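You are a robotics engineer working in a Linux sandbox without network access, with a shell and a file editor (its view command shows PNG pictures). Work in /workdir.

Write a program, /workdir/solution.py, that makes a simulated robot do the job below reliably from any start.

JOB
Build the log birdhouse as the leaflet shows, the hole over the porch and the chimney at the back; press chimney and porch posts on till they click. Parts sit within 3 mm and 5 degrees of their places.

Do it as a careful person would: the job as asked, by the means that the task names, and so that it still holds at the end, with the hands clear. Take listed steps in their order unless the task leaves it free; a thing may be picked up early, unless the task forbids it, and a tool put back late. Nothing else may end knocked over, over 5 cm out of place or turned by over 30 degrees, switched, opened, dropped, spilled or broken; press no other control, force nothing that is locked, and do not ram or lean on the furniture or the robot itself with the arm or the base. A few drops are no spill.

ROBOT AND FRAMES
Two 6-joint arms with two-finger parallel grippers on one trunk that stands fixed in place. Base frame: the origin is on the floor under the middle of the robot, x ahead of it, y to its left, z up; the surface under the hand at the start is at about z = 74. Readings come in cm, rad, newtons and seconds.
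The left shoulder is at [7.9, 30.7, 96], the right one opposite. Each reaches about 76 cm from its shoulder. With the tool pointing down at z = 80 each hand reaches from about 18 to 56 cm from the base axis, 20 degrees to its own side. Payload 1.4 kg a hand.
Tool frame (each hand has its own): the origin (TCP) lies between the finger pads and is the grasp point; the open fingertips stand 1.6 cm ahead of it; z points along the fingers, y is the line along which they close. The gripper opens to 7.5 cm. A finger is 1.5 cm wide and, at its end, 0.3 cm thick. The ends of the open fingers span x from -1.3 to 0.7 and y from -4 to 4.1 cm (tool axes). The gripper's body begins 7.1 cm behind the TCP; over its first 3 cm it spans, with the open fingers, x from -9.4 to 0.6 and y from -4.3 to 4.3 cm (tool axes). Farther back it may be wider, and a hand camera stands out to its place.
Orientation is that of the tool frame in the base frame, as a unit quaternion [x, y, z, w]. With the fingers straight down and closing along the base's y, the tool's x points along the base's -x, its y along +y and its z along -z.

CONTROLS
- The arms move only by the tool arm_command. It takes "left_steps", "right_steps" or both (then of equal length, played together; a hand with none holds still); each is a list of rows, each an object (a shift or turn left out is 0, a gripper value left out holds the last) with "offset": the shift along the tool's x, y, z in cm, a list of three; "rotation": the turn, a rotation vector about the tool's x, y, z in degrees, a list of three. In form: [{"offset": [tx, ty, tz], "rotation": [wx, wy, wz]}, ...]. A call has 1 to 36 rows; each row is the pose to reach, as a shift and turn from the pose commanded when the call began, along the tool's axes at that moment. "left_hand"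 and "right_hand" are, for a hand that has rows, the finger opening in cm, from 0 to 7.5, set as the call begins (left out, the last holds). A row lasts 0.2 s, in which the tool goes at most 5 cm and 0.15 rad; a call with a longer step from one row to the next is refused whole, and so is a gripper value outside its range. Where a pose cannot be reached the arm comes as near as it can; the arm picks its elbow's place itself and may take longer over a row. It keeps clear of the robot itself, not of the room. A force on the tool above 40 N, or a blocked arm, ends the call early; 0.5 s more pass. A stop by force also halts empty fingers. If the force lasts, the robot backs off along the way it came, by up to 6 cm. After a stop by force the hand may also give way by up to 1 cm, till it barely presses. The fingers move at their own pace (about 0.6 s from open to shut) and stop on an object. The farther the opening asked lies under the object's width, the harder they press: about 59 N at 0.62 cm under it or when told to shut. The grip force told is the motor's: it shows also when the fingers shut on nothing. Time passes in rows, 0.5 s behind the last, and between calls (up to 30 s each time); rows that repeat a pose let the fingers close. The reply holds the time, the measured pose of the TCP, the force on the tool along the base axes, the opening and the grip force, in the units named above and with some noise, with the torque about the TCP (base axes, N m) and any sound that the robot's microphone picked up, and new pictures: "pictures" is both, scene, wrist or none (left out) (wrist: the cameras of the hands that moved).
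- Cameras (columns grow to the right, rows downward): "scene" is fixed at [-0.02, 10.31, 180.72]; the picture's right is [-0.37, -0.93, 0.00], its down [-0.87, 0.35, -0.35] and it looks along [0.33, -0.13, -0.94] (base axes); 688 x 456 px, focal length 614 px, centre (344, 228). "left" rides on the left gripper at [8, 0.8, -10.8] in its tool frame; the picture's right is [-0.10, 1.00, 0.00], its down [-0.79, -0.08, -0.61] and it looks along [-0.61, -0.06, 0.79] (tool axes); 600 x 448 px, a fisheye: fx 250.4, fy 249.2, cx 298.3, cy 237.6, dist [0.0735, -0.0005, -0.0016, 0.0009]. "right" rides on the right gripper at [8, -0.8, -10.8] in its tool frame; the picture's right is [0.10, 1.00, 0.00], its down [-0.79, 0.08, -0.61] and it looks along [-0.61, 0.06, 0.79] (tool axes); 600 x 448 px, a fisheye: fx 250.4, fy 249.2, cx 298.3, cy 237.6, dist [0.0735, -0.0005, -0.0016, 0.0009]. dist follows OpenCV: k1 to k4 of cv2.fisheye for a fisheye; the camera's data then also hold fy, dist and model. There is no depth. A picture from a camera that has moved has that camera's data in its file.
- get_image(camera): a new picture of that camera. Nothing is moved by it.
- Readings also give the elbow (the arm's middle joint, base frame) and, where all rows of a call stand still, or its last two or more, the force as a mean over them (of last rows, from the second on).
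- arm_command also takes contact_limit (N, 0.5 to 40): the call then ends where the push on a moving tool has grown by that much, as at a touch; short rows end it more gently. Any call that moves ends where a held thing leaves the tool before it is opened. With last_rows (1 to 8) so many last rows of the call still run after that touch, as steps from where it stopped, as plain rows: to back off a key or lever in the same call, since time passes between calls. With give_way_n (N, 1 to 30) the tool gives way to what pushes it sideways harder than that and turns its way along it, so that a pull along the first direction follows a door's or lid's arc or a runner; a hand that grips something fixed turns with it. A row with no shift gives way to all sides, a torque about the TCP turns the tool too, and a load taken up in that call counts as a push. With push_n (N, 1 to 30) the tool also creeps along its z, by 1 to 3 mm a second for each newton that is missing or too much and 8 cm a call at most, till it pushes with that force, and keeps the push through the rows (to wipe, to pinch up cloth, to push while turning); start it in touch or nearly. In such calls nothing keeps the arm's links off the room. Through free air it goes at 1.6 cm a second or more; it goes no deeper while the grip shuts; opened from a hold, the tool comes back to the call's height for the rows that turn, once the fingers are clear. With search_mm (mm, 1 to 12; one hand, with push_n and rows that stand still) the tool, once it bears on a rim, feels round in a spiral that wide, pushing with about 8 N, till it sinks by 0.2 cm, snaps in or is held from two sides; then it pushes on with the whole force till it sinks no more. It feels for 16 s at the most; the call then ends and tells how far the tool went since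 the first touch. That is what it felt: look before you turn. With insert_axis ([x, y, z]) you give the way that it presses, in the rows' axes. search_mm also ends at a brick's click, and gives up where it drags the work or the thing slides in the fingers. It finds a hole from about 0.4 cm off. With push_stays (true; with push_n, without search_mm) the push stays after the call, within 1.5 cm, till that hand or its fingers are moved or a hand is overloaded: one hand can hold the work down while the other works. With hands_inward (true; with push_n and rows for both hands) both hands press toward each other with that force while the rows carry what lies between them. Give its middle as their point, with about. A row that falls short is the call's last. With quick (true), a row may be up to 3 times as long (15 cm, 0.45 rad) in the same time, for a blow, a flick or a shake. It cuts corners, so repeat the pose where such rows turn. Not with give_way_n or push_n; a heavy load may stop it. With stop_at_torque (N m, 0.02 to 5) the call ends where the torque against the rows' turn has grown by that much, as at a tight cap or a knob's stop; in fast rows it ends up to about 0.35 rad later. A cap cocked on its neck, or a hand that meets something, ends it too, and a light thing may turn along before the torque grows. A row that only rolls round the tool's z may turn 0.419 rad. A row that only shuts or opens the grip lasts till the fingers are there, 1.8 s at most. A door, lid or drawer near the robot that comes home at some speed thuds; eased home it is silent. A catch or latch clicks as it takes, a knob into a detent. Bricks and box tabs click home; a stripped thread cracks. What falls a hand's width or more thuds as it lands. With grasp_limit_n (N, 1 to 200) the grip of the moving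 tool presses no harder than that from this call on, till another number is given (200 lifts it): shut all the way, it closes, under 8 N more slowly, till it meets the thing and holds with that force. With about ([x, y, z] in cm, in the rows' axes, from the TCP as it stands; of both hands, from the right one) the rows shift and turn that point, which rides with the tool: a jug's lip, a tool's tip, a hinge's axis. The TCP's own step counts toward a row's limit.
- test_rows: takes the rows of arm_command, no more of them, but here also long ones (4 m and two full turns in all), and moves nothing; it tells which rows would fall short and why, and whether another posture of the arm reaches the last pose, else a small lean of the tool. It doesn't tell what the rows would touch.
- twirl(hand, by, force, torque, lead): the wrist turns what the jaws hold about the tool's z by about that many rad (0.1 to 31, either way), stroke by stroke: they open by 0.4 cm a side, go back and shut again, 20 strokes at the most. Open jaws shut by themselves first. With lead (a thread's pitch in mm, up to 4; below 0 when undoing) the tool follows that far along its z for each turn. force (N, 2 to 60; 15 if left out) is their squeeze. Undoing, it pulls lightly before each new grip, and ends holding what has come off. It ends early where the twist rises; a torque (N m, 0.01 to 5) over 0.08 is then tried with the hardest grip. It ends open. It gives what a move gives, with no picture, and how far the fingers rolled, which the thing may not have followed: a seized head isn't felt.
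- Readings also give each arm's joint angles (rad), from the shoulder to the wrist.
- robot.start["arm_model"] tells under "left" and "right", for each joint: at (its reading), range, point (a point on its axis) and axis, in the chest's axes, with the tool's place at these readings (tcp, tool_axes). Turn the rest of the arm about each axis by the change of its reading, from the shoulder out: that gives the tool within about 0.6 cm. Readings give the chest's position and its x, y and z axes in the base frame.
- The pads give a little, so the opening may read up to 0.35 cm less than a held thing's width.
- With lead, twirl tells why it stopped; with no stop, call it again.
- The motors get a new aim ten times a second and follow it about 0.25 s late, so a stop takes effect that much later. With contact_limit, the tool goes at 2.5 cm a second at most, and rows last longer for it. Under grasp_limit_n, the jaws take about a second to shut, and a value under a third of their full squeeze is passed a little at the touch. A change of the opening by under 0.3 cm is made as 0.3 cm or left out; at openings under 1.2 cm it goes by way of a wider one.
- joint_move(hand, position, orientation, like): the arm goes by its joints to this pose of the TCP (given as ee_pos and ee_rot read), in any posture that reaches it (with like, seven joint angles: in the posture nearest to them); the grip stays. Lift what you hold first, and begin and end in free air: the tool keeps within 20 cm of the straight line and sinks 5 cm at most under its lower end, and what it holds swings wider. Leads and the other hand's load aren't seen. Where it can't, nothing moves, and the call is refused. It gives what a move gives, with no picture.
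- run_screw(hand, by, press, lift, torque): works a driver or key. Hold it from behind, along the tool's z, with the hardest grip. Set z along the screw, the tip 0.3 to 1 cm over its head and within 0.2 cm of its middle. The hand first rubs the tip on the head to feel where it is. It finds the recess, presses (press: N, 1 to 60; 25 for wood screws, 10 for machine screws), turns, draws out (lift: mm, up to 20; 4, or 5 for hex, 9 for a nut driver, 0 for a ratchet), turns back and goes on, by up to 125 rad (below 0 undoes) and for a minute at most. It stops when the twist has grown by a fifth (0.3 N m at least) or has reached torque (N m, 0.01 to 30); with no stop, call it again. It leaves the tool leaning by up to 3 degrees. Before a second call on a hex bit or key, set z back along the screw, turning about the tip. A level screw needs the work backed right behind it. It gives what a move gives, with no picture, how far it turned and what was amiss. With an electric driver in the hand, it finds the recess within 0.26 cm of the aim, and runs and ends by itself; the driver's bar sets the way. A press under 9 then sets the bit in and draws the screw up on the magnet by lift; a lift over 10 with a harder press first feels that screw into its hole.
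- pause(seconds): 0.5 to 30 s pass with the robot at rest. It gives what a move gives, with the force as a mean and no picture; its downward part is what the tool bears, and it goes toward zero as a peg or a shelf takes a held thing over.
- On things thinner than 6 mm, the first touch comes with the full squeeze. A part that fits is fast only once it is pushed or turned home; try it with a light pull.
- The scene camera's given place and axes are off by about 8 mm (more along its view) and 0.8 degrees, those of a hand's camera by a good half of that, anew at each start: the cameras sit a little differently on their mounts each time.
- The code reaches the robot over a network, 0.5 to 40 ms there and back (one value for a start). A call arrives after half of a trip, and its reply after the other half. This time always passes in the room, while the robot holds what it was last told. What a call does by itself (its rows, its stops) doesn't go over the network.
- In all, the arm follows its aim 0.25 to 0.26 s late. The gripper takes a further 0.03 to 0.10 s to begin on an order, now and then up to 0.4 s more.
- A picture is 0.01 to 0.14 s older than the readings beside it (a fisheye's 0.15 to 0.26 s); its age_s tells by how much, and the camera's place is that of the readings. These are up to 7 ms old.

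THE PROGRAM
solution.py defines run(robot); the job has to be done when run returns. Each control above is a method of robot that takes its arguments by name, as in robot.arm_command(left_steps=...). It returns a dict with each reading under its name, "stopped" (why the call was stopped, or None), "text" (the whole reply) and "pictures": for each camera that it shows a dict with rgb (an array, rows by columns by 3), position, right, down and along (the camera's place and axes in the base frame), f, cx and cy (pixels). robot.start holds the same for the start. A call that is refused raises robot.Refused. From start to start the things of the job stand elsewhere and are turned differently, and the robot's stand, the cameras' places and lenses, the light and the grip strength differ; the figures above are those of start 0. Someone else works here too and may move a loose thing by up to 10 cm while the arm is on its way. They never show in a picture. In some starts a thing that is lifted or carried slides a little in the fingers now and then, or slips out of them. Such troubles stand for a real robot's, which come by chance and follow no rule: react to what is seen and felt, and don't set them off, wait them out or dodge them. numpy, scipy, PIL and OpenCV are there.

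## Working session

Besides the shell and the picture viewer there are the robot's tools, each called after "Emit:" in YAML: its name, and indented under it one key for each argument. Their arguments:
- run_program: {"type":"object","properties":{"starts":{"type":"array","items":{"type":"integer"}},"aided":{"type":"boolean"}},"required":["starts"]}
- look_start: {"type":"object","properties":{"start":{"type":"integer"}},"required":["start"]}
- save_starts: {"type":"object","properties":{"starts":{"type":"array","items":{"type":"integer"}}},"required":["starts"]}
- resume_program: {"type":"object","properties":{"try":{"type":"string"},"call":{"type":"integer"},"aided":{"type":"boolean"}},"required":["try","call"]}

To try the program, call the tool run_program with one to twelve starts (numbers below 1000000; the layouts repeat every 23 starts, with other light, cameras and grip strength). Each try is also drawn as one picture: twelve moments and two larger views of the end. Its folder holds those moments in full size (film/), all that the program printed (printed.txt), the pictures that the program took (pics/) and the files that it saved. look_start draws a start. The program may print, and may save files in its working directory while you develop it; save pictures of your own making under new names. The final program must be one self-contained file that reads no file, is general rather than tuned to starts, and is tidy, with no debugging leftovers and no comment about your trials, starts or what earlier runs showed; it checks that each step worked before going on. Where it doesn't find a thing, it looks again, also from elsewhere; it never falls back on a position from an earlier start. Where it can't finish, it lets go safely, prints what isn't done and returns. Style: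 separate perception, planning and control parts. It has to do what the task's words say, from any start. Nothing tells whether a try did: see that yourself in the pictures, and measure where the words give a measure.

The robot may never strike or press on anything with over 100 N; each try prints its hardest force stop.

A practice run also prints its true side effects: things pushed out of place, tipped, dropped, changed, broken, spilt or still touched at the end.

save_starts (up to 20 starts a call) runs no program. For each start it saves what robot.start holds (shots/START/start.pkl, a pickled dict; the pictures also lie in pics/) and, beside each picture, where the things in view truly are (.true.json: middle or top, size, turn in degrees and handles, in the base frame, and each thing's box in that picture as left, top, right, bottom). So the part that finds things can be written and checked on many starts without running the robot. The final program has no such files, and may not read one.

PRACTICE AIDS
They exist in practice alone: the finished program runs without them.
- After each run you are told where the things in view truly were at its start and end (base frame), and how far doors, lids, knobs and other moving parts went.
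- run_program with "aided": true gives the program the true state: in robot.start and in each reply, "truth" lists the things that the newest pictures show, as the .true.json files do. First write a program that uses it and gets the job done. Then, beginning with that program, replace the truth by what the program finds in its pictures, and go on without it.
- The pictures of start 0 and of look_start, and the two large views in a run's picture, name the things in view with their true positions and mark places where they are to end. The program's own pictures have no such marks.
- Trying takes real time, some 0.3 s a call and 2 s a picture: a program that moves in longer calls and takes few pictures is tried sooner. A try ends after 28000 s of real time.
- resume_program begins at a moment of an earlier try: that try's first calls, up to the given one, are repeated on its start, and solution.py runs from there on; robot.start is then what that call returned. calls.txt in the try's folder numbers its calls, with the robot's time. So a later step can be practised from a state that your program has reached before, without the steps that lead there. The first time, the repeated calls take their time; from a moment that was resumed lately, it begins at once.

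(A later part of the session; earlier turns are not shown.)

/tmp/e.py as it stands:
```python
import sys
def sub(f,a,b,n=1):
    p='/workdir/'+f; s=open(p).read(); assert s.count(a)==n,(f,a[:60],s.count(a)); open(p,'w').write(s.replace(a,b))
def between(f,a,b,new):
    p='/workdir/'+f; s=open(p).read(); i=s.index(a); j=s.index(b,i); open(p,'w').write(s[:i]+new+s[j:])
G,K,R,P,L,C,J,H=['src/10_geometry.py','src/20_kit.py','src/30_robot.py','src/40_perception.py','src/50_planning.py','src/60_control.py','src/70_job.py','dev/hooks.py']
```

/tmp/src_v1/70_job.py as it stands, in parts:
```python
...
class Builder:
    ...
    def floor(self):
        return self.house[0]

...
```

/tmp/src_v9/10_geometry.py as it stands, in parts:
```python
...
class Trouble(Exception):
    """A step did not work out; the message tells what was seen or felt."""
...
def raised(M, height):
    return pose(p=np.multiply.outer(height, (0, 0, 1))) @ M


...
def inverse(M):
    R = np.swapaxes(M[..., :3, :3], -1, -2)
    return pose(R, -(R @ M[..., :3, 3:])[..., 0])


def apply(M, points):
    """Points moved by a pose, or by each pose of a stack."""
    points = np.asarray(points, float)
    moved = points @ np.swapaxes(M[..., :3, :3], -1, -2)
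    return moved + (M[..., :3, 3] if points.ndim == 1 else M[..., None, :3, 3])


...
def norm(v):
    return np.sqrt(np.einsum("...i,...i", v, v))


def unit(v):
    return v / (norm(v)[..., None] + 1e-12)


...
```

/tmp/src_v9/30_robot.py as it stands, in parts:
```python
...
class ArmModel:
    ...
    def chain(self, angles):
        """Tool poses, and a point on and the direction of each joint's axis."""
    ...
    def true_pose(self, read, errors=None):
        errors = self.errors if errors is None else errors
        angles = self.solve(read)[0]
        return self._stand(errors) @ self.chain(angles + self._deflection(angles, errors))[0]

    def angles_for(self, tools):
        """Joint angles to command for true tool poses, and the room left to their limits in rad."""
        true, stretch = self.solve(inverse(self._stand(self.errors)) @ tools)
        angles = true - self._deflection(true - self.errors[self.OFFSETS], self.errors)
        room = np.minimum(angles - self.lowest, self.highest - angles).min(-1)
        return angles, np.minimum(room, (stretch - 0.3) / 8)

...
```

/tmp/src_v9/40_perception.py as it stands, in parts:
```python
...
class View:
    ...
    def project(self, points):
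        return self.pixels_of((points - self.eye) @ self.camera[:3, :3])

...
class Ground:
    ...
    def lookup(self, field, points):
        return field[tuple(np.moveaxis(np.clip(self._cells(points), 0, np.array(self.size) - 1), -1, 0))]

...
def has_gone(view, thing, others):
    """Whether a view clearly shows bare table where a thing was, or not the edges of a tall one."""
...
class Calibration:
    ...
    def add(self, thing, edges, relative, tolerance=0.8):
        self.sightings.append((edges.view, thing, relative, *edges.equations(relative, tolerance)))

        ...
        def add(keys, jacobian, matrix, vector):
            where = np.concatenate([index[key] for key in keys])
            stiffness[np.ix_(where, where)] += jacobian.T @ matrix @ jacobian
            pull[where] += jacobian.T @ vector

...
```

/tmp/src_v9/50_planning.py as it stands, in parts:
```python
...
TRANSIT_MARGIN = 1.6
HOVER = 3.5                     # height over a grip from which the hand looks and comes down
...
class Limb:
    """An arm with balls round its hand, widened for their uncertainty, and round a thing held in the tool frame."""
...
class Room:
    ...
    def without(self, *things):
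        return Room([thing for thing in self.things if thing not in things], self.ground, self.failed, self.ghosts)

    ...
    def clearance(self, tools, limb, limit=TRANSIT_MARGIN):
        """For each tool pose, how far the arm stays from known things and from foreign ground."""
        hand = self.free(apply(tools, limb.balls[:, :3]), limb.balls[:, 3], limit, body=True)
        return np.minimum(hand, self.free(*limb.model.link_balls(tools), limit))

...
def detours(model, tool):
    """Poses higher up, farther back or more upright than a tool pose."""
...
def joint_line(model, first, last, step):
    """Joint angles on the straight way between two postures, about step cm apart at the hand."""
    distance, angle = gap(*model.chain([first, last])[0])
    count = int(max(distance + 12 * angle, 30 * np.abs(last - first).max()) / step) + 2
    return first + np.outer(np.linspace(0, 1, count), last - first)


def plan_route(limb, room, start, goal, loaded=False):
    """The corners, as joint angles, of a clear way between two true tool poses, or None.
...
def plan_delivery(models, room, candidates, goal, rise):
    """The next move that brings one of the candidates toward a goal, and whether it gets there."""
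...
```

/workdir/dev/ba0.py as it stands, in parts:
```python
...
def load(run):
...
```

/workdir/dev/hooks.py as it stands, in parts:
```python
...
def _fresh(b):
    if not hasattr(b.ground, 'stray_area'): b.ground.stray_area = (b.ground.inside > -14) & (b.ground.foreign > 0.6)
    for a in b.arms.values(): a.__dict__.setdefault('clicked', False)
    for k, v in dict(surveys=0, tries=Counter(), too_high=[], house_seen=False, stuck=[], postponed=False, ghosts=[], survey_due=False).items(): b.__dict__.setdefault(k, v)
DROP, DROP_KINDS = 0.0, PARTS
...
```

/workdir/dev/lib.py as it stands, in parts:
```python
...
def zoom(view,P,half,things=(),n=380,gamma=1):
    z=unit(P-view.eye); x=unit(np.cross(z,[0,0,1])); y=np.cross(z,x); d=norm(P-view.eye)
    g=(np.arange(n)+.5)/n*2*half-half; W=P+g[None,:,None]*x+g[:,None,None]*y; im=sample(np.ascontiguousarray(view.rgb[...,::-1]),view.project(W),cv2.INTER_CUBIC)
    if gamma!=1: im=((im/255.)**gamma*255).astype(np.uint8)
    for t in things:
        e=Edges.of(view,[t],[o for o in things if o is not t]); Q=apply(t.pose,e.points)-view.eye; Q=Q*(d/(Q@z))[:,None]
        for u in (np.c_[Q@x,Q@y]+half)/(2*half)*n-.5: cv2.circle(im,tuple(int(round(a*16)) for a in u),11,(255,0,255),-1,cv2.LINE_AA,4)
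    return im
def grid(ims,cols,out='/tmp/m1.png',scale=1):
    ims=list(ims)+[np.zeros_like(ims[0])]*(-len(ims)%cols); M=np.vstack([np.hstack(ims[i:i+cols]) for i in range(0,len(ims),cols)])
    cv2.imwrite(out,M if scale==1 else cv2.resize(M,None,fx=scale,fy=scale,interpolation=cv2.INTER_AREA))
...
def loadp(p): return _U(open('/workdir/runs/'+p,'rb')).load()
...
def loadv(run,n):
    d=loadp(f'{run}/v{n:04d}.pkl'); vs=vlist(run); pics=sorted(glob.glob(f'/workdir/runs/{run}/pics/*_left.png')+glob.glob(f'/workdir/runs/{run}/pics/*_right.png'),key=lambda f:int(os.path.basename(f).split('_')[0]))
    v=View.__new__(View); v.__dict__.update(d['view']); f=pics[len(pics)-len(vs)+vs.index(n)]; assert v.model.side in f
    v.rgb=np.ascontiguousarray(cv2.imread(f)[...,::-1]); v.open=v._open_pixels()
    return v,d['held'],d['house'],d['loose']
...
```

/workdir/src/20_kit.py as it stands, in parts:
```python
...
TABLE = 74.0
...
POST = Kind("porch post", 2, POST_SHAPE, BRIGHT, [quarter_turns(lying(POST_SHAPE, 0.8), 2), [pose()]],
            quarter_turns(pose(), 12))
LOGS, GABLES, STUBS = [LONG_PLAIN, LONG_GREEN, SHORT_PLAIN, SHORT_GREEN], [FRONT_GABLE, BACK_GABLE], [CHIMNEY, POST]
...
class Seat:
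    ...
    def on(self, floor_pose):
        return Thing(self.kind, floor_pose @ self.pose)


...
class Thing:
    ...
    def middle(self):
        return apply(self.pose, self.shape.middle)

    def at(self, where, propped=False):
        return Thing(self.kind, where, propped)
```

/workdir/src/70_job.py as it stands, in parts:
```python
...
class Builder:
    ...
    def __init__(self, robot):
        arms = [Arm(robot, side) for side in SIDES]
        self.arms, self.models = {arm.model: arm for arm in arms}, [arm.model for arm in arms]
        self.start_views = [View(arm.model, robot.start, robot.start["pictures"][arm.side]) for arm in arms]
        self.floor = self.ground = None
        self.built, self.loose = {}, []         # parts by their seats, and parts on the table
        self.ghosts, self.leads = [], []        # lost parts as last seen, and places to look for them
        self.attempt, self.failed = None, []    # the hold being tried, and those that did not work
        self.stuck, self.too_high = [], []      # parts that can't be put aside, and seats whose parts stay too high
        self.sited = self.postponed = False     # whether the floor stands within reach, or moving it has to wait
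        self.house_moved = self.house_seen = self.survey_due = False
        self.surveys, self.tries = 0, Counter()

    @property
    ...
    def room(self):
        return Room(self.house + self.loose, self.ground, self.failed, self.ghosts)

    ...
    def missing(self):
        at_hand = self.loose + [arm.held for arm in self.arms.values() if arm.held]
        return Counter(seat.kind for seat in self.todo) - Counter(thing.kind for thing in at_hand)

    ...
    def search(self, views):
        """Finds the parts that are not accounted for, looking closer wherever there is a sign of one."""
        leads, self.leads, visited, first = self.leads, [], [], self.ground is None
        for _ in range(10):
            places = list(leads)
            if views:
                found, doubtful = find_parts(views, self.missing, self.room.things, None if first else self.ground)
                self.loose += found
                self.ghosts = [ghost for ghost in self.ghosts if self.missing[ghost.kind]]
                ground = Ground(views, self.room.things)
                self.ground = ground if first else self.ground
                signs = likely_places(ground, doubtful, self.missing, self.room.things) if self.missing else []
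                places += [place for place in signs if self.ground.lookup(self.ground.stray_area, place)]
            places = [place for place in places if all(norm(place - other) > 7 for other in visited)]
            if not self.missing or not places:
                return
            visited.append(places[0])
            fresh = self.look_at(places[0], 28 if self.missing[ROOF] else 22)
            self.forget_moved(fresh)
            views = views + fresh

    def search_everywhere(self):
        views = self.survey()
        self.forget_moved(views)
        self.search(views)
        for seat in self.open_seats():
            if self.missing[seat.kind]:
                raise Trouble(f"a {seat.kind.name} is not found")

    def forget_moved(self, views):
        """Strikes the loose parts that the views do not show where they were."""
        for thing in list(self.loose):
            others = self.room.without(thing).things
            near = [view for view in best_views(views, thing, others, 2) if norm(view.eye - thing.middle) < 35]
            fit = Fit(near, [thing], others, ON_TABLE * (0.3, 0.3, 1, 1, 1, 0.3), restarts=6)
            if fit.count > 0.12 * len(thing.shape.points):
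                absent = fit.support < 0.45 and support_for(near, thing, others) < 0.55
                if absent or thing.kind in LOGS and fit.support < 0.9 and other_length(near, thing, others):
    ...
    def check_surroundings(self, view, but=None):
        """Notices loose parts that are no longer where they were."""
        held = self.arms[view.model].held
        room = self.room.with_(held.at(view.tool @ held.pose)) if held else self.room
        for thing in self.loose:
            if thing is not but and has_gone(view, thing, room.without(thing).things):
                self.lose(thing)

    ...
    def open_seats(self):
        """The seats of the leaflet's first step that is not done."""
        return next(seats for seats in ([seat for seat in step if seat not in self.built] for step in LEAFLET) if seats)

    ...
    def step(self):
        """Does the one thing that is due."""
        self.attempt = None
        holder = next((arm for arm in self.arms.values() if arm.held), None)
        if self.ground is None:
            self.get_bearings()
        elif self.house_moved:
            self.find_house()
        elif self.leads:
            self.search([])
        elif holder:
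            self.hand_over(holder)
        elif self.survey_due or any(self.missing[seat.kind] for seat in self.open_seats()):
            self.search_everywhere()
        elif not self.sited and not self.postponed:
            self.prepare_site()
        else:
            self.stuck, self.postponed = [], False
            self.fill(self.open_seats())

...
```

```bash
cd /workdir; sed -n '/^\[660 /,/^\[712 /p' runs/043_start76/log.txt | grep -vE "glide miss|cmd" | sed -E 's/ +/ /g; s/ [0-9]+s\]/]/' | cut -c1-150 | head -50; cat > /tmp/t.py <<'EOF'
from lib import *
run='043_start76'
ims=[]
for n in [666,694]:
    v,h,house,loose=loadv(run,n)
    for t in loose:
        if t.kind is POST:
            print(n,t.middle,norm(t.middle-v.eye),v.project(t.middle[None]))
            ims.append(zoom(v,t.middle,6,[t],n=380)); cv2.putText(ims[-1],f'{n}',(5,20),0,.7,(0,255,255),2)
grid(ims,4)
EOF
./py /tmp/t.py
```

```text
[660] STEP 17
[660] pick chimney left [52.4 36.4] up 1.0 pitch 50 w2.5/4.2 c0.2
[660] look_at [52.38 36.38 75.84] (19, 1, <function Builder.pick.<locals>.<lambda> at 0x7fd05475c680>)
[663] look left [53.13 31.13 81.28]
[666] look left [51.66 36.42 79.7 ]
[666] TROUBLE Lost a porch post is not where it was
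[668] STEP 17
[668] look_at [63.95 31.93 74.8 ] (22,)
[671] look left [60.32 28.95 83.82]
[674] look left [59.78 33.35 83.74]
[674] find 2 views {'porch post': 1} found 1 doubt [] 0.8s
[674] STEP 17
[674] pick chimney left [52.4 36.4] up 1.0 pitch 50 w2.5/4.2 c0.2
[674] look_at [52.38 36.38 75.84] (19, 1, <function Builder.pick.<locals>.<lambda> at 0x7fd05475e840>)
[677] look left [53.17 31.12 81.35]
[680] look left [51.6 36.33 79.73]
[680] TROUBLE Lost a porch post is not where it was
[682] STEP 17
[682] look_at [63.75 31.85 74.8 ] (22,)
[685] look left [60.19 28.94 83.82]
[688] look left [59.58 33.31 83.83]
[688] find 2 views {'porch post': 1} found 1 doubt [] 0.5s
[688] STEP 17
[688] pick chimney left [52.4 36.4] up 1.0 pitch 50 w2.5/4.2 c0.2
[688] look_at [52.38 36.38 75.84] (19, 1, <function Builder.pick.<locals>.<lambda> at 0x7fd0568e7880>)
[691] look left [53.19 31.11 81.31]
[694] look left [51.64 36.36 79.9 ]
[694] TROUBLE Lost a porch post is not where it was
[696] STEP 17
[696] look_at [63.74 31.86 74.8 ] (22,)
[699] look left [60.1 28.94 83.8 ]
[702] look left [59.6 33.35 83.8 ]
[702] find 2 views {'porch post': 1} found 1 doubt [] 1.0s
[702] STEP 17
[702] pick chimney left [52.4 36.4] up 1.0 pitch 50 w2.5/4.2 c0.2
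[702] look_at [52.38 36.38 75.84] (19, 1, <function Builder.pick.<locals>.<lambda> at 0x7fd0568e7e20>)
[705] look left [53.14 31.12 81.24]
[708] look left [51.69 36.44 79.85]
[708] part chimney joint 2 sup 0.85 [-0.22 -0.39 -0. 0. 0. 4. ]
666 [58.51 40.38 74.8 ] 21.467959215486243 [[356.64 169.94]]
666 [63.95 31.93 74.8 ] 27.47987315749392 [[275.14 192.88]]
694 [58.51 40.38 74.8 ] 21.530637008160003 [[356.84 167.59]]
694 [63.74 31.86 74.8 ] 27.30892578191846 [[274.05 190.78]]
```

View /tmp/m1.png

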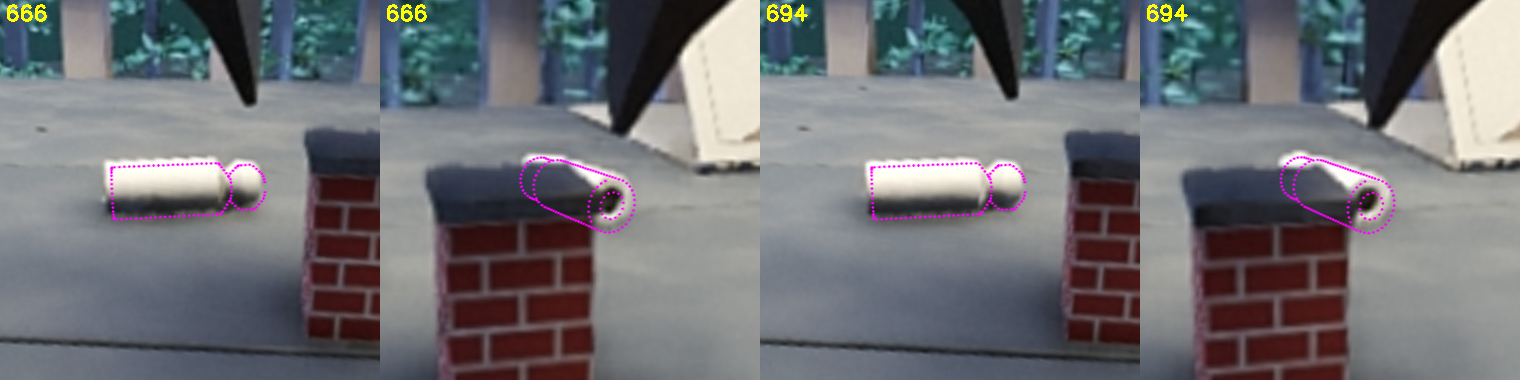

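```bash
cd /workdir; cat > solution.py <<'EOF'
def run(robot):
    print(robot.start['t'], robot.start['left_ee_pos'], robot.start['left_ee_rot'])
    for k in range(8):
        r = robot.get_image(camera='scene')
        print(r.get('t'), [(t.get('name'), t.get('middle')) for t in r.get('truth', []) if 'post' in str(t.get('name'))])
        r = robot.pause(seconds=0.5)
        print(r['t'], r['text'].partition('heard:')[2][:30])
EOF
```

```text
(no output)
```

Emit:
resume_program:
  try: "043_start76"
  call: 747
  aided: true

```text
start 76: the program ran to its end; ended at 1144 s after 16 calls; force stops 0; side effects: cabin post0 on the floor; picture: runs/044_start76/film.png
truly, at the start (base frame, cm): birdhouse floor middle [53.5, -5.8, 79.4], turned -95.0 degrees; long plain log middle [33.7, 0.6, 75.0], turned -89.0 degrees; long plain log middle [54.7, 8.4, 75.0], turned -12.0 degrees; short plain log middle [32.2, -12.1, 75.0], turned 1.0 degrees; short plain log middle [30.4, -19.5, 75.0], turned 10.0 degrees; long plain log middle [24.5, 9.0, 75.0], turned 85.0 degrees; long plain log middle [54.9, 15.2, 75.0], turned -3.0 degrees; short green log middle [34.3, -24.9, 75.0], turned -2.0 degrees; short green log middle [34.4, -42.3, 75.0], turned 21.0 degrees; long green log middle [32.7, 20.6, 75.0], turned 8.0 degrees; long green log middle [55.9, 25.7, 75.0], turned -8.0 degrees; short plain log middle [31.6, -30.9, 75.0], turned -6.0 degrees; short plain log middle [31.3, -36.0, 75.0], turned 2.0 degrees; long plain log middle [34.5, 25.5, 75.0], turned 0.0 degrees; long plain log middle [55.7, 20.0, 75.0], turned 6.0 degrees; gable with a hole middle [34.3, 30.9, 77.7], turned -15.0 degrees
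truly, at the end (base frame, cm): birdhouse floor middle [49.5, -2.4, 79.4], turned -49.0 degrees; long plain log middle [54.6, 1.9, 82.6], turned -49.0 degrees; long plain log middle [48.2, -3.7, 76.6], turned -50.0 degrees; short plain log middle [54.9, -5.1, 77.6], turned 41.0 degrees; short plain log middle [47.7, 3.3, 77.6], turned 41.0 degrees; long plain log middle [48.2, -3.6, 78.6], turned 131.0 degrees; long plain log middle [54.5, 1.8, 78.6], turned -49.0 degrees; short green log middle [54.9, -5.0, 79.6], turned 41.0 degrees; short green log middle [47.7, 3.3, 79.6], turned 40.0 degrees; long green log middle [54.5, 1.9, 80.6], turned -49.0 degrees; long green log middle [48.2, -3.6, 80.6], turned -49.0 degrees; short plain log middle [54.9, -5.0, 81.6], turned 41.0 degrees; short plain log middle [47.7, 3.3, 81.6], turned 41.0 degrees; long plain log middle [48.2, -3.5, 82.6], turned -49.0 degrees; long plain log middle [54.5, 1.8, 76.6], turned -49.0 degrees; gable with a hole middle [48.1, -3.6, 87.2], turned -49.0 degrees
1135.4 [29.69, -16.0, 89.96] [0.357, 0.839, -0.165, 0.376]
None []
1136.4  thud, thud, thud
None []
1137.5 
None []
1138.5 
None []
1139.5 
None []
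1140.6 
None []
1141.6 
None []
1142.6 
None []
1143.7
```

```bash
cd /workdir; ls runs/044_start76/pics | head -4; cat > /tmp/t.py <<'EOF'
from lib import *
f=sorted(glob.glob('/workdir/runs/044_start76/pics/*_scene.png'))
grid([cv2.imread(x) for x in f[:2]],2)
b,_=loadp('043_start76/ck0737.pkl')
m=b.models[0]; post=[t for t in b.loose if t.kind is POST and t.middle[0]>62][0]
print([ (round(x), round(float(b.ground.lookup(b.ground.inside,np.array([x,-16,74.]))),1)) for x in range(14,36,3)])
EOF
./py /tmp/t.py
```

```text
800_scene.json
800_scene.png
802_scene.json
802_scene.png
[(14, -10.4), (17, -7.6), (20, -4.4), (23, -1.2), (26, 1.6), (29, 4.4), (32, 7.6), (35, 10.8)]
```

View /tmp/m1.png

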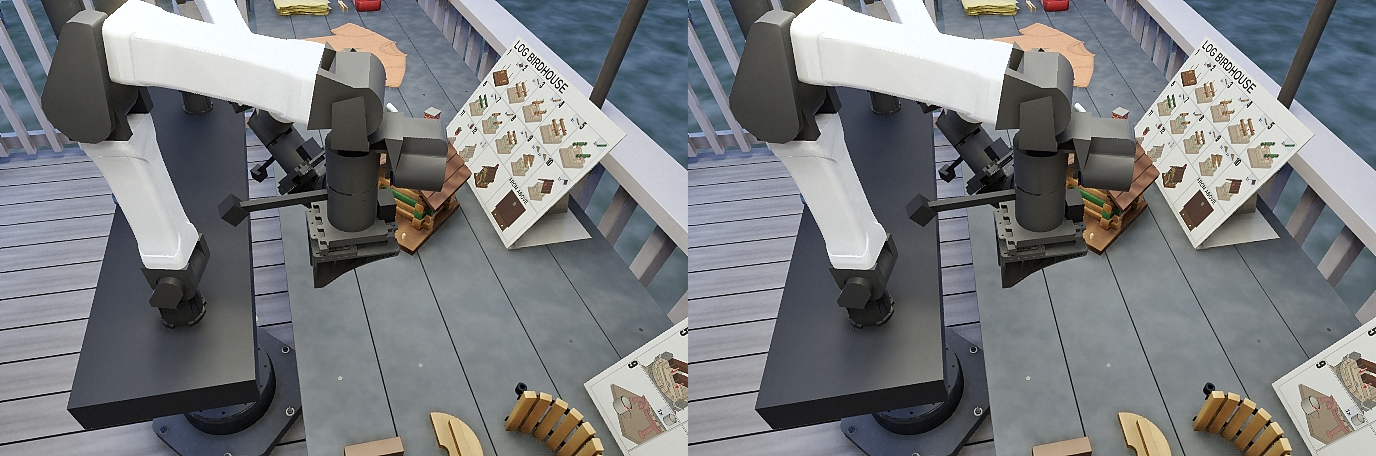

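```bash
cd /workdir; cat dev/dry.py; sed -n 1,50p src/50_planning.py; grep -n "class Ground" -A62 src/40_perception.py | cut -d- -f2-
```

```text
from cal import *
def dry(k):
    d,models,views,things=loadcal(RUNS[k]); M=list(models.values()); t0=time.process_time()
    floor=things[0]; loose=things[1:]; g=Ground(views,things); log=[]
    site,movers=choose_site(M,Room(things,g),[floor],SEATS,[]); t1=time.process_time()
    if site is None: print(k,'NO SITE'); return topview(things,text=str(k))
    way=floor_way(floor.pose,site); orig=[t.at(t.pose) for t in things]
    for t in movers:
        room=Room([floor]+loose,g); mv=plan_stopover(M,room.with_(*house_before(last_seat(t.kind),site)),t,find_holds(M,room,t),{},[floor.at(w) for w in way])
        if mv is None: log.append('CLEAR-FAIL'); loose.remove(t); continue
        t.pose=mv.give.thing.pose; log.append('clr')
    t2=time.process_time()
    for n in range(4):
        if gap(floor.pose,site)[0]<.5 and gap(floor.pose,site)[1]<.03: break
        h,w=plan_slide(M,Room([floor]+loose,g),[floor],site)
        if h is None: log.append('SLIDE-FAIL'); break
        log.append('slide%s%d'%(h.model.side[0],len(w))); floor.pose=w[-1]
    floor.pose=site; im=topview(orig,extra=[floor]+[t for t,o in zip(loose,orig[1:]) if gap(t.pose,o.pose)[0]>1],text=str(k)); built=[]
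    for seat in SEATS:
        goal=seat.on(floor.pose); s=''
        for n in range(4):
            c=[t for t in loose if t.kind is seat.kind]
            if not c: s='-'; break
            mv,final=plan_delivery(M,Room([floor]+built+loose,g),c,goal,seat.entry+2)
            if mv is None: s+='FAIL'; loose.remove(c[0]); break
            s+=mv.take.model.side[0]
            if final: s+='%.0f'%mv.cost; loose.remove(mv.thing); break
            mv.thing.pose=mv.give.thing.pose
        else: s+='LOOP'
        built.append(goal); log.append(s)
    print(k,site[:2,3],round(yaw_of(site)),np.diff([t0,t1,t2,time.process_time()]).round(),' '.join(log),flush=True); return im
if __name__=='__main__':
    for k in sys.argv[1:]: cv2.imwrite(f'/tmp/dry{k}.png',dry(int(k)))
# =============================================================================
# Planning: free room, routes, grips, and places to put things
# =============================================================================

ROBOT_BODY = Shape([block(-20, 16, -43, 43, 79, 87)] + [turned([(8.5, 80), (8.5, 112)], (6, y)) for y in (30, -30)],
                   step=20)
TRANSIT_MARGIN = 1.6
HOVER = 3.5                     # height over a grip from which the hand looks and comes down
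TIP = shift(-0.1, 0, -1.55)     # the TCP as seen from the middle of the fingertips


class Limb:
    """An arm with balls round its hand, widened for their uncertainty, and round a thing held in the tool frame."""

    def __init__(self, model, opening, held=None):
        self.model, self.balls = model, hand_balls(opening, model.mount())
        self.balls[:, 3] += 0.06 + 0.025 * norm(self.balls[:, [X, Z]] - (0, 1.6))
        if held is not None:
            points = apply(held.pose, held.shape.points[::3])
            self.balls = np.vstack([self.balls, np.insert(points, 3, 0.2, axis=1)])


class Room:
    """What the arms keep clear of: known things, foreign ground of unknown height, and holds that failed.

    Ghosts are parts that are being looked for, at the places where they were last seen.
    """

    def __init__(self, things, ground=None, failed=(), ghosts=()):
        self.things, self.ground, self.failed, self.ghosts = list(things), ground, failed, list(ghosts)

    def without(self, *things):
        return Room([thing for thing in self.things if thing not in things], self.ground, self.failed, self.ghosts)

    def with_(self, *things):
        return Room(self.things + list(things), self.ground, self.failed, self.ghosts)

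    def reluctance(self, model, tools):
        """Extra cost of tool poses that are much like those of failed holds."""
        costs = np.zeros(tools.shape[:-2])
        for hold in (hold for hold in self.failed if hold.model is model):
            near = norm(tools[..., :3, 3] - hold.tool[:3, 3]) < 3.0
            alike = (tools[..., :3, :3] * hold.tool[:3, :3]).sum((-1, -2)) > 1 + 2 * np.cos(18 * DEG)
            costs += 3.5 * near * alike
        return costs

    def clearance(self, tools, limb, limit=TRANSIT_MARGIN):
        """For each tool pose, how far the arm stays from known things and from foreign ground."""
        hand = self.free(apply(tools, limb.balls[:, :3]), limb.balls[:, 3], limit, body=True)
        return np.minimum(hand, self.free(*limb.model.link_balls(tools), limit))
450:class Ground:
    """The table top: how far it surely reaches, where foreign things stand, and where a part may stray to."""

    FOREIGN_HEIGHT = 22.0

    def __init__(self, views, things):
        chart = Map(views, things, heights=(0.3,))
        self.origin, self.size = chart.cells[0, 0], chart.cells.shape[:2]
        feet = np.vstack([apply(thing.pose, thing.shape.corners) for thing in things])[:, :2]
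        sides = ConvexHull(np.vstack([feet, feet + (40, 0)])).equations
        self.inside = -(chart.cells @ sides[:, :2].T + sides[:, 2]).max(-1)
        solid = (chart.layers[0][..., SOLID] > 0.65) & (self.field(things) > 0.8)
        solid = (solid & (chart.cells[..., X] > feet[:, X].min() + 1)).astype(np.uint8)
        solid = cv2.morphologyEx(solid, cv2.MORPH_OPEN, np.ones((2, 2)))
        self.foreign = self._distances(1 - solid) - self._distances(solid)
        self.stray_area = (self.inside > -14) & (self.foreign > 0.6) | (len(things) <= len(SEATS))
        _, _, stats, centres = cv2.connectedComponentsWithStats(solid)
        areas, places = stats[1:, cv2.CC_STAT_AREA] * Map.CELL ** 2, self.origin + centres[1:, ::-1] * Map.CELL
        self.blobs = [(area, np.r_[place, TABLE + 1]) for area, place in zip(areas, places) if area > 2]

    @staticmethod
    def _distances(mask):
        return np.minimum(cv2.distanceTransform(mask, cv2.DIST_L2, 5) * Map.CELL, 50)

    def _cells(self, points):
        return ((points[..., :2] - self.origin) / Map.CELL).round().astype(np.int32)

    def field(self, things):
        """Each cell's distance from the things, as seen from above."""
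        free = np.ones(self.size, np.uint8)
        for thing in things:
            corners = self._cells(apply(thing.pose, thing.shape.corners))
            cv2.fillConvexPoly(free, cv2.convexHull(np.ascontiguousarray(corners[:, ::-1])), 0)
        return self._distances(free)

    def lookup(self, field, points):
        return field[tuple(np.moveaxis(np.clip(self._cells(points), 0, np.array(self.size) - 1), -1, 0))]

    def from_foreign(self, points):
        return np.maximum(self.lookup(self.foreign, points), points[..., Z] - TABLE - self.FOREIGN_HEIGHT)


def rest_of(thing):
    """The way of resting on the table that is nearest to the thing's pose."""
    rests = np.array(list(itertools.chain(*thing.kind.rests)))[:, None] @ thing.kind.symmetries
    return max(rests.reshape(-1, 4, 4), key=lambda rest: rest[Z, :3] @ thing.pose[Z, :3])


def level(thing):
    """The pose of the thing resting on the table that is nearest to its own."""
    rest = rest_of(thing)
    flat = thing.pose @ inverse(rest)
    return pose(turn(Z, heading(flat)), (flat[X, 3], flat[Y, 3], TABLE)) @ rest


def overlap(a, b):
    """Whether two things would take up the same room."""
    probes = [apply(inverse(q.pose) @ p.pose, (p.kind.hull.points + p.kind.hull.points.mean(0)) / 2)
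              for p, q in ((a, b), (b, a))]
    return min(b.kind.hull.distance(probes[0], 1).min(), a.kind.hull.distance(probes[1], 1).min()) < 0


def touching(thing, others, margin):
```

```bash
cd /workdir; sed -n 1,30p dev/cal.py; cat py; nproc; grep -n "def angles_for" -A16 src/30_robot.py; grep -n "def aim" -A8 src/*.py; grep -n "def plan_stopover" -A42 src/50_planning.py | cut -d- -f2-;  grep -n "def free_places" -A30 src/50_planning.py | cut -d- -f2-
```

```text
from lib import *
def calibrate(run,verbose=True):
    d=pickle.load(open(f'/workdir/runs/{run}/data.pkl','rb')); st=d['start']; t0=time.process_time()
    models={h:ArmModel(st,h) for h in SIDES}; info=[]
    for h,m in models.items():
        V=[View(m,st,st['pictures'][h])]+[View(m,x['read'],x['pic']) for x in d['D'] if x['h']==h and x['tag']=='fing']
        info.append(measure_mount(m,V))
    cal=Calibration(models.values(),info); floor=None; views=[]; sup=[]
    views=[View(models[x['h']],x['read'],x['pic']) for x in d['D'] if x['tag']=='sv']
    floor=cal.start_on_floor(views); sup=[sum(s[0].model is m for s in cal.sightings) for m in models.values()]
    t1=time.process_time()
    things,_=find_parts(views,Counter({k:k.count for k in LOGS}),[floor]); [register(v,[floor]+things) for v in views]; cal.refine(views,[floor]+[t for t in things if t.support>.6],(3,3,2)); t2=time.process_time()
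    things,leads=find_parts(views,Counter({k:k.count for k in PARTS}),[floor]); cal.refine(views,[floor]+[t for t in things if t.kind in LOGS+GABLES],(3,2,2)); t3=time.process_time()
    if verbose:
        print(run,np.array(sup),'times',np.diff([t0,t1,t2,t3]))
        print('  ',' '.join('%s(%.0f,%.0f %.2f)'%(''.join(w[0] for w in t.kind.name.split()),*t.middle[:2],t.support) for t in things if t.support<.75 or t.kind not in LOGS),len(things))
        print('   leads',[(t.kind.name,*t.middle[:2].round().tolist(),round(float(t.support),2)) for t in leads[:3]],'peg',[round(float(peg_evidence(views,t,[])),2) for t in things if t.kind is ROOF],'hole',[round(float(entrance_evidence(views,t,[o for o in things if o is not t])),2) for t in things if t.kind in GABLES])
        A=[];B=[];Yw=[]
        for t in st['truth']:
            c=np.array(t['centre']); o=min([floor]+things,key=lambda o:norm(o.middle[:2]-c[:2]))
            if norm(o.middle[:2]-c[:2])>2 or o.kind.name not in t['name']: print('   MISSED',t['name'],c); continue
            A.append(o.middle[:2]);B.append(c[:2])
        A=np.array(A);B=np.array(B); a=A-A.mean(0); b=B-B.mean(0); th=np.arctan2((a[:,0]*b[:,1]-a[:,1]*b[:,0]).sum(),(a*b).sum())
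        print('   resid',(a@turn(Z,th)[:2,:2].T-b).std(0),'wobble',np.abs([v.wobble/WOBBLE for v in views]).max().round(1))
        0 and print('   ',*[np.r_[m.errors[12:15],np.degrees(m.errors[15:])] for m in models.values()])
    pickle.dump(dict(errors={h:m.errors for h,m in models.items()},things=[(t.kind.name,t.pose) for t in [floor]+things],wobble=[v.wobble for v in views]),open(f'/workdir/runs/{run}/cal.pkl','wb'))
    return d,models,views,floor,things,cal
def loadcal(run):
    d=pickle.load(open(f'/workdir/runs/{run}/data.pkl','rb')); st=d['start']; c=pickle.load(open(f'/workdir/runs/{run}/cal.pkl','rb')); models={h:ArmModel(st,h) for h in SIDES}
    for h in SIDES: models[h].errors=c['errors'][h]
#!/bin/bash
cd /workdir/dev; export OMP_NUM_THREADS=1 OPENBLAS_NUM_THREADS=1; PYTHONPATH=/workdir/dev:$PYTHONPATH exec python3 "$@"
2
107:    def angles_for(self, tools):
108-        """Joint angles to command for true tool poses, and the room left to their limits in rad."""
109-        true, stretch = self.solve(inverse(self._stand(self.errors)) @ tools)
110-        angles = true - self._deflection(true - self.errors[self.OFFSETS], self.errors)
111-        room = np.minimum(angles - self.lowest, self.highest - angles).min(-1)
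112-        return angles, np.minimum(room, (stretch - 0.3) / 8)
113-
114-    def pressing(self, angles, point, direction, forces):
115-        """Joint angles to command so that the soft arm keeps its posture and presses on a point."""
116-        _, points, axes = self.chain(angles)
117-        torques = (np.cross(point - points, direction) * axes).sum(1) / 100
118-        return angles + np.outer(forces, torques * (self.SOFTNESS + np.r_[0, self.errors[self.SAG], 0]))
119-
120-    def mount_error(self, errors=None):
121-        return from_twist((self.errors if errors is None else errors)[self.MOUNT])
122-
123-    def mount(self):
src/30_robot.py:10:def aim(place, yaw=0.0, pitch=0.0, lean=0.0):
src/30_robot.py-11-    """Tool pose, angles in degrees. The camera looks toward yaw; pitch lowers it."""
src/30_robot.py-12-    return pose(turn(Z, yaw * DEG) @ turn(X, lean * DEG) @ turn(Y, -pitch * DEG) @ POINTING_DOWN, place)
src/30_robot.py-13-
src/30_robot.py-14-
src/30_robot.py-15-def read_pose(reply, side):
src/30_robot.py-16-    return pose(Rotation.from_quat(reply[side + "_ee_rot"]).as_matrix(), reply[side + "_ee_pos"])
src/30_robot.py-17-
src/30_robot.py-18-
333:def plan_stopover(models, room, thing, takes, gives, keep_off=(), rest=None):
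    """The first move of the cheapest way to the gives by way of the table; without gives, just out of the way."""
    rest = rest_of(thing) if rest is None else rest
    spots, others = Spots(models, room, thing, rest, keep_off, GRIPS[thing.kind]), room.without(thing)
    if not spots.things:
        return None
    if gives:
        last = spots.cheapest({key: hold.cost for key, hold in gives.items()}) + REGRIP
        onward = np.minimum(last, spots.cheapest({key: (c + last).min() for key, c in spots.costs.items()}) + REGRIP)
    else:
        last, onward = None, 0.03 * norm(np.array([spot.middle for spot in spots.things]) - thing.middle)
    total, moves = spots.cheapest({key: hold.cost for key, hold in takes.items()}) + onward, []
    poses = np.array([spot.pose for spot in spots.things])
    for _ in range(25):
        best = total.argmin()
        if np.isinf(total[best]) or len(moves) == 3:
            break
        spot = spots.things[best]
        holds = find_holds(models, others.with_(spot), spot, only=[*takes, *gives])
        move, later = direct_move(thing, takes, holds), onward[best]
        if gives and later == last[best]:
            second = direct_move(spot, holds, gives)
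            later = second.cost + REGRIP if second else np.inf
        if move and np.isfinite(later):
            move.cost += later + spots.crowding[best]
            moves.append(move)
        distance, angle = gap(poses, spot.pose)
        total[(distance < 4) & (angle < 0.6)] = np.inf
    return min(moves, key=lambda move: move.cost, default=None)


def on_its_side(thing):
    return thing.kind in LOGS and abs(rest_of(thing)[Z, Z]) < 0.9


def plan_righting(models, room, log, takes, keep_off):
    """A move that rolls a log from its side onto its notches, or takes it to where there is room for that."""
    grips, upright = GRIPS[log.kind], log.kind.rests[0][0]
    by_end = itertools.product(models, np.flatnonzero(grips.widths == LOG_END))
    rolling = {key: Hold(key[0], log, None, LOG_END, None, 0.0) for key in by_end}
    return (plan_stopover(models, room, log, takes, {}, keep_off, upright)
            or plan_stopover(models, room, log, takes, rolling, [*keep_off, log]))
```

```bash
cd /workdir; cat > dev/routes.py <<'EOF'
from lib import *
class Got(Exception): pass
def cases(run):
    out=[]
    for f in sorted(glob.glob(f'/workdir/runs/{run}/ck*.pkl')):
        b,_=loadp(run+'/'+os.path.basename(f))
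        if not b.sited or b.leads or b.house_moved or any(a.held for a in b.arms.values()) or not b.todo or b.missing: continue
        seat=b.open_seats()[0]
        move,final=plan_delivery(b.models,b.room,[t for t in b.loose if t.kind is seat.kind],seat.on(b.floor.pose),seat.entry+2.2)
        if move: out.append((os.path.basename(f),b.models.index(move.take.model),b.loose.index(move.thing),inverse(move.take.grip),move.take.width,raised(move.take.tool,HOVER),raised(move.give.tool,seat.entry+2.2 if final else HOVER),final))
    pickle.dump(out,open(f'/tmp/routes_{run}.pkl','wb'))
if __name__=='__main__':
    for r in sys.argv[1:]: cases(r)
EOF
(./py routes.py 043_start76 043_start77 043_start78 043_start79 043_start80 043_start81 & ./py routes.py 040_start70 040_start72 040_start73 040_start74 039_start65 039_start67; wait); ls /tmp/routes_* | wc -l
```

```text
12
```

```bash
cd /workdir; cat > /tmp/t.py <<'EOF'
from lib import *
def hazard(room, places):
    inside, height = room.ground.lookup(room.ground.inside, places), places[..., Z] - TABLE
    return np.exp(-np.maximum(inside + 2, 0) / (1.5 + 0.25 * height))
def over(room, places):
    f=room.things[0]; q=apply(inverse(f.pose),places.reshape(-1,3)).reshape(places.shape)
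    return (np.abs(q[...,0])<9)&(np.abs(q[...,1])<10)
def midway(model, start, goal):
    ends = model.angles_for(np.array([start, goal]))[0]
    tools = model.true_pose(model.chain(ends[0] + np.outer((0.3, 0.5, 0.7), ends[1] - ends[0]))[0])
    out=[]
    for t in tools:
        o=np.r_[unit(t[:2,3]-model.base[:2]),0]
        for r in (-12,-6,0,6):
            for z in (6,11): 
                q=t.copy(); q[:3,3]+=r*o; q[Z,3]=TABLE+z; out.append(q)
    return out
def plan2(limb, room, start, goal, K=6, mid=True, KO=0):
    model = limb.model
    tools = np.array([start, goal] + detours(model, start) + detours(model, goal) + (midway(model,start,goal) if mid else []))
    angles, reach = model.angles_for(tools)
    clear = room.clearance(tools, limb)
    needed = np.minimum(clear - 0.15, TRANSIT_MARGIN - 0.15)
    usable = (reach > 0.03) & (clear[:, 0] > 1.0) & (clear[:, 1] >= needed[:2, 1].min())
    usable[:2] = True
    angles, needed = angles[usable], needed[usable]
    lengths = norm((angles[:, None] - angles) * (1.5, 1, 1, 0.7, 0.7, 0.4)) + 0.2
    ways = angles[:, None] + np.multiply.outer(np.linspace(0.1, 0.9, 5), angles - angles[:, None])
    P=model.chain(ways.reshape(-1,6))[0][:, :3, 3].reshape(ways.shape[:-1]+(3,))
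    lengths *= 1 + (K * hazard(room, P)+KO*over(room,P)).mean(0)
    checked = set()
    while True:
        total, parents = dijkstra(lengths, indices=1, return_predecessors=True)
        if np.isinf(total[0]): return None
        path = [0]
        while path[-1] != 1: path.append(parents[path[-1]])
        for a, b in zip(path, path[1:]):
            if (a, b) not in checked:
                way = model.true_pose(model.chain(joint_line(model, angles[a], angles[b], 1.5))[0])
                if (room.clearance(way, limb) < np.minimum(needed[a], needed[b])).any():
                    lengths[a, b] = lengths[b, a] = 0
                    break
                checked.add((a, b))
        else: return angles[path]
R={}
V={'old':lambda *a:plan_route(*a,loaded=True),'K20':lambda *a:plan2(*a,20,False),'K20mid':lambda *a:plan2(*a,20,True),'K20midO':lambda *a:plan2(*a,20,True,3)}
for f in sorted(glob.glob('/tmp/routes_*.pkl')):
    run=f[12:-4]
    for ck,mi,ti,hp,w,A,B,final in pickle.load(open(f,'rb')):
        b,_=loadp(run+'/'+ck); m=b.models[mi]; t=b.loose[ti]; room=b.room.without(t); limb=Limb(m,w,t.at(hp))
        row={}
        for k,p in V.items():
            t0=time.process_time(); r=p(limb,room,A,B); t0=time.process_time()-t0
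            if r is None: break
            P=m.chain(np.vstack([joint_line(m,a,c,1.5) for a,c in zip(r,r[1:])]))[0][:,:3,3]
            row[k]=(hazard(room,P).mean(),hazard(room,P).max(),over(room,P).mean(),P[:,2].mean()-74,len(P),len(r),t0)
        else:
            for k in V: R.setdefault(('stub' if t.kind in STUBS else 'other',k),[]).append(row[k])
for k,v in sorted(R.items()): print(k,len(v),np.round(np.mean(v,0),3),np.round(np.max(v,0)[[0,-1]],2))
EOF
sed -i 's/^R={}/np.set_printoptions(precision=3);R={}/' /tmp/t.py; time ./py /tmp/t.py
```

```text
Still running in the background as job /tmp/bash_jobs.1000/ffbcdccdbb74 (pid 19334).
```

```bash
cat /tmp/bash_jobs.1000/ffbcdccdbb74/stdout /tmp/bash_jobs.1000/ffbcdccdbb74/stderr
```

```text
('other', 'K20') 208 [ 0.032  0.083  0.323 14.212 37.567  3.087  0.157] [0.17 1.51]
('other', 'K20mid') 208 [ 0.028  0.078  0.308 13.785 37.745  3.264  0.29 ] [0.13 1.5 ]
('other', 'K20midO') 208 [ 0.033  0.089  0.256 14.226 38.966  3.183  0.206] [0.13 1.4 ]
('other', 'old') 208 [ 0.043  0.109  0.314 14.556 36.769  2.962  0.098] [0.21 0.95]
('stub', 'K20') 64 [ 0.096  0.336  0.219 13.357 58.172  3.484  1.497] [0.29 7.66]
('stub', 'K20mid') 64 [ 0.084  0.318  0.194 12.189 58.312  3.703  2.792] [ 0.24 13.94]
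('stub', 'K20midO') 64 [ 0.084  0.324  0.149 11.566 58.203  3.891  2.512] [ 0.24 13.24]
('stub', 'old') 64 [ 0.113  0.363  0.212 13.96  56.953  3.281  1.123] [0.32 5.83]

real	11m6.875s
user	11m2.987s
sys	0m2.487s
```

```bash
cd /tmp && cat > p.py <<'EOF'
from e import *
sub(J,'''        self.attempt, self.failed = None, []    # the hold being tried, and those that did not work
''','''        self.confirmed = []                     # parts that seemed to have gone but were found in the same place
        self.attempt, self.failed = None, []    # the hold being tried, and those that did not work
''')
sub(J,'''        self.surveys, self.tries = 0, Counter()
''','''        self.surveys, self.vain_searches, self.tries = 0, 0, Counter()
''')
sub(J,'''                self.loose += found
''','''                self.loose += found
                self.confirmed += [thing for thing in found for ghost in self.ghosts
                                   if ghost.kind is thing.kind and norm(ghost.middle - thing.middle) < 1]
''')
sub(J,'''            if thing is not but and has_gone(view, thing, room.without(thing).things):''',
'''            if thing not in [but, *self.confirmed] and has_gone(view, thing, room.without(thing).things):''')
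sub(J,'''            if self.missing[seat.kind]:
                raise Trouble(f"a {seat.kind.name} is not found")
''','''            if self.missing[seat.kind]:
                self.vain_searches += 1
                raise Trouble(f"a {seat.kind.name} is not found")
        self.vain_searches = 0

    def must_search(self):
        """Whether a part for this step of the leaflet is missing. If it stays so, the one at hand goes on first."""
        kinds = {seat.kind for seat in self.open_seats()}
        can_go_on = self.vain_searches >= 3 and any(thing.kind in kinds for thing in self.loose)
        return self.survey_due or any(self.missing[kind] for kind in kinds) and not can_go_on
''')
sub(J,'''        elif self.survey_due or any(self.missing[seat.kind] for seat in self.open_seats()):''','''        elif self.must_search():''')
sub(H,"dict(surveys=0,","dict(confirmed=[], vain_searches=2, surveys=0,")
EOF
python3 p.py; cd /workdir; ls runs/043_start76/ck0[78]*; ./build dev 043_start76/ck0758.pkl
```

```text
runs/043_start76/ck0702.pkl
runs/043_start76/ck0737.pkl
runs/043_start76/ck0750.pkl
runs/043_start76/ck0758.pkl
runs/043_start76/ck0821.pkl
runs/043_start76/ck0893.pkl
3109 solution.py
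```

Emit:
resume_program:
  try: "043_start76"
  call: 758

```text
start 76: the program ran to its end; ended at 2177 s after 880 calls; force stops 0; side effects: cabin post0 on the floor; picture: runs/045_start76/film.png
truly, at the start (base frame, cm): birdhouse floor middle [53.5, -5.8, 79.4], turned -95.0 degrees; long plain log middle [33.7, 0.6, 75.0], turned -89.0 degrees; long plain log middle [54.7, 8.4, 75.0], turned -12.0 degrees; short plain log middle [32.2, -12.1, 75.0], turned 1.0 degrees; short plain log middle [30.4, -19.5, 75.0], turned 10.0 degrees; long plain log middle [24.5, 9.0, 75.0], turned 85.0 degrees; long plain log middle [54.9, 15.2, 75.0], turned -3.0 degrees; short green log middle [34.3, -24.9, 75.0], turned -2.0 degrees; short green log middle [34.4, -42.3, 75.0], turned 21.0 degrees; long green log middle [32.7, 20.6, 75.0], turned 8.0 degrees; long green log middle [55.9, 25.7, 75.0], turned -8.0 degrees; short plain log middle [31.6, -30.9, 75.0], turned -6.0 degrees; short plain log middle [31.3, -36.0, 75.0], turned 2.0 degrees; long plain log middle [34.5, 25.5, 75.0], turned 0.0 degrees; long plain log middle [55.7, 20.0, 75.0], turned 6.0 degrees; gable with a hole middle [34.3, 30.9, 77.7], turned -15.0 degrees
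truly, at the end (base frame, cm): birdhouse floor middle [49.6, -2.4, 79.4], turned -49.0 degrees; long plain log middle [54.6, 2.0, 82.6], turned -49.0 degrees; long plain log middle [48.2, -3.6, 76.6], turned -49.0 degrees; short plain log middle [55.0, -5.0, 77.6], turned 41.0 degrees; short plain log middle [47.8, 3.3, 77.6], turned 41.0 degrees; long plain log middle [48.2, -3.6, 78.6], turned 131.0 degrees; long plain log middle [54.6, 1.9, 78.6], turned -49.0 degrees; short green log middle [55.0, -5.0, 79.6], turned 41.0 degrees; short green log middle [47.7, 3.3, 79.6], turned 41.0 degrees; long green log middle [48.3, -3.6, 80.6], turned -49.0 degrees; short plain log middle [55.0, -4.9, 81.6], turned 41.0 degrees; short plain log middle [47.8, 3.3, 81.6], turned 41.0 degrees; long plain log middle [48.3, -3.5, 82.6], turned -49.0 degrees; long plain log middle [54.6, 1.9, 76.6], turned -49.0 degrees; gable with a hole middle [48.2, -3.5, 87.2], turned -49.0 degrees; birdhouse roof middle [51.4, -0.7, 88.7], turned -49.0 degrees
Setback: a porch post is not found.
Setback: a porch post is not found.
Setback: a porch post is not found.
Setback: a porch post is not found.
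Setback: a porch post is not found.
Setback: a porch post is not found.
Setback: a porch post is not found.
Setback: a porch post is not found.
Setback: a porch post is not found.
Setback: a porch post is not found.
Setback: a porch post is not found.
Setback: a porch post is not found.
The work gets no further.
Not in place: 1 x porch post.
todo 1 calls 1638 cpu 109
```

```bash
cd /workdir; sed -i 's/vain_searches=2/vain_searches=0/' dev/hooks.py; ./build dev -
```

```text
3109 solution.py
```

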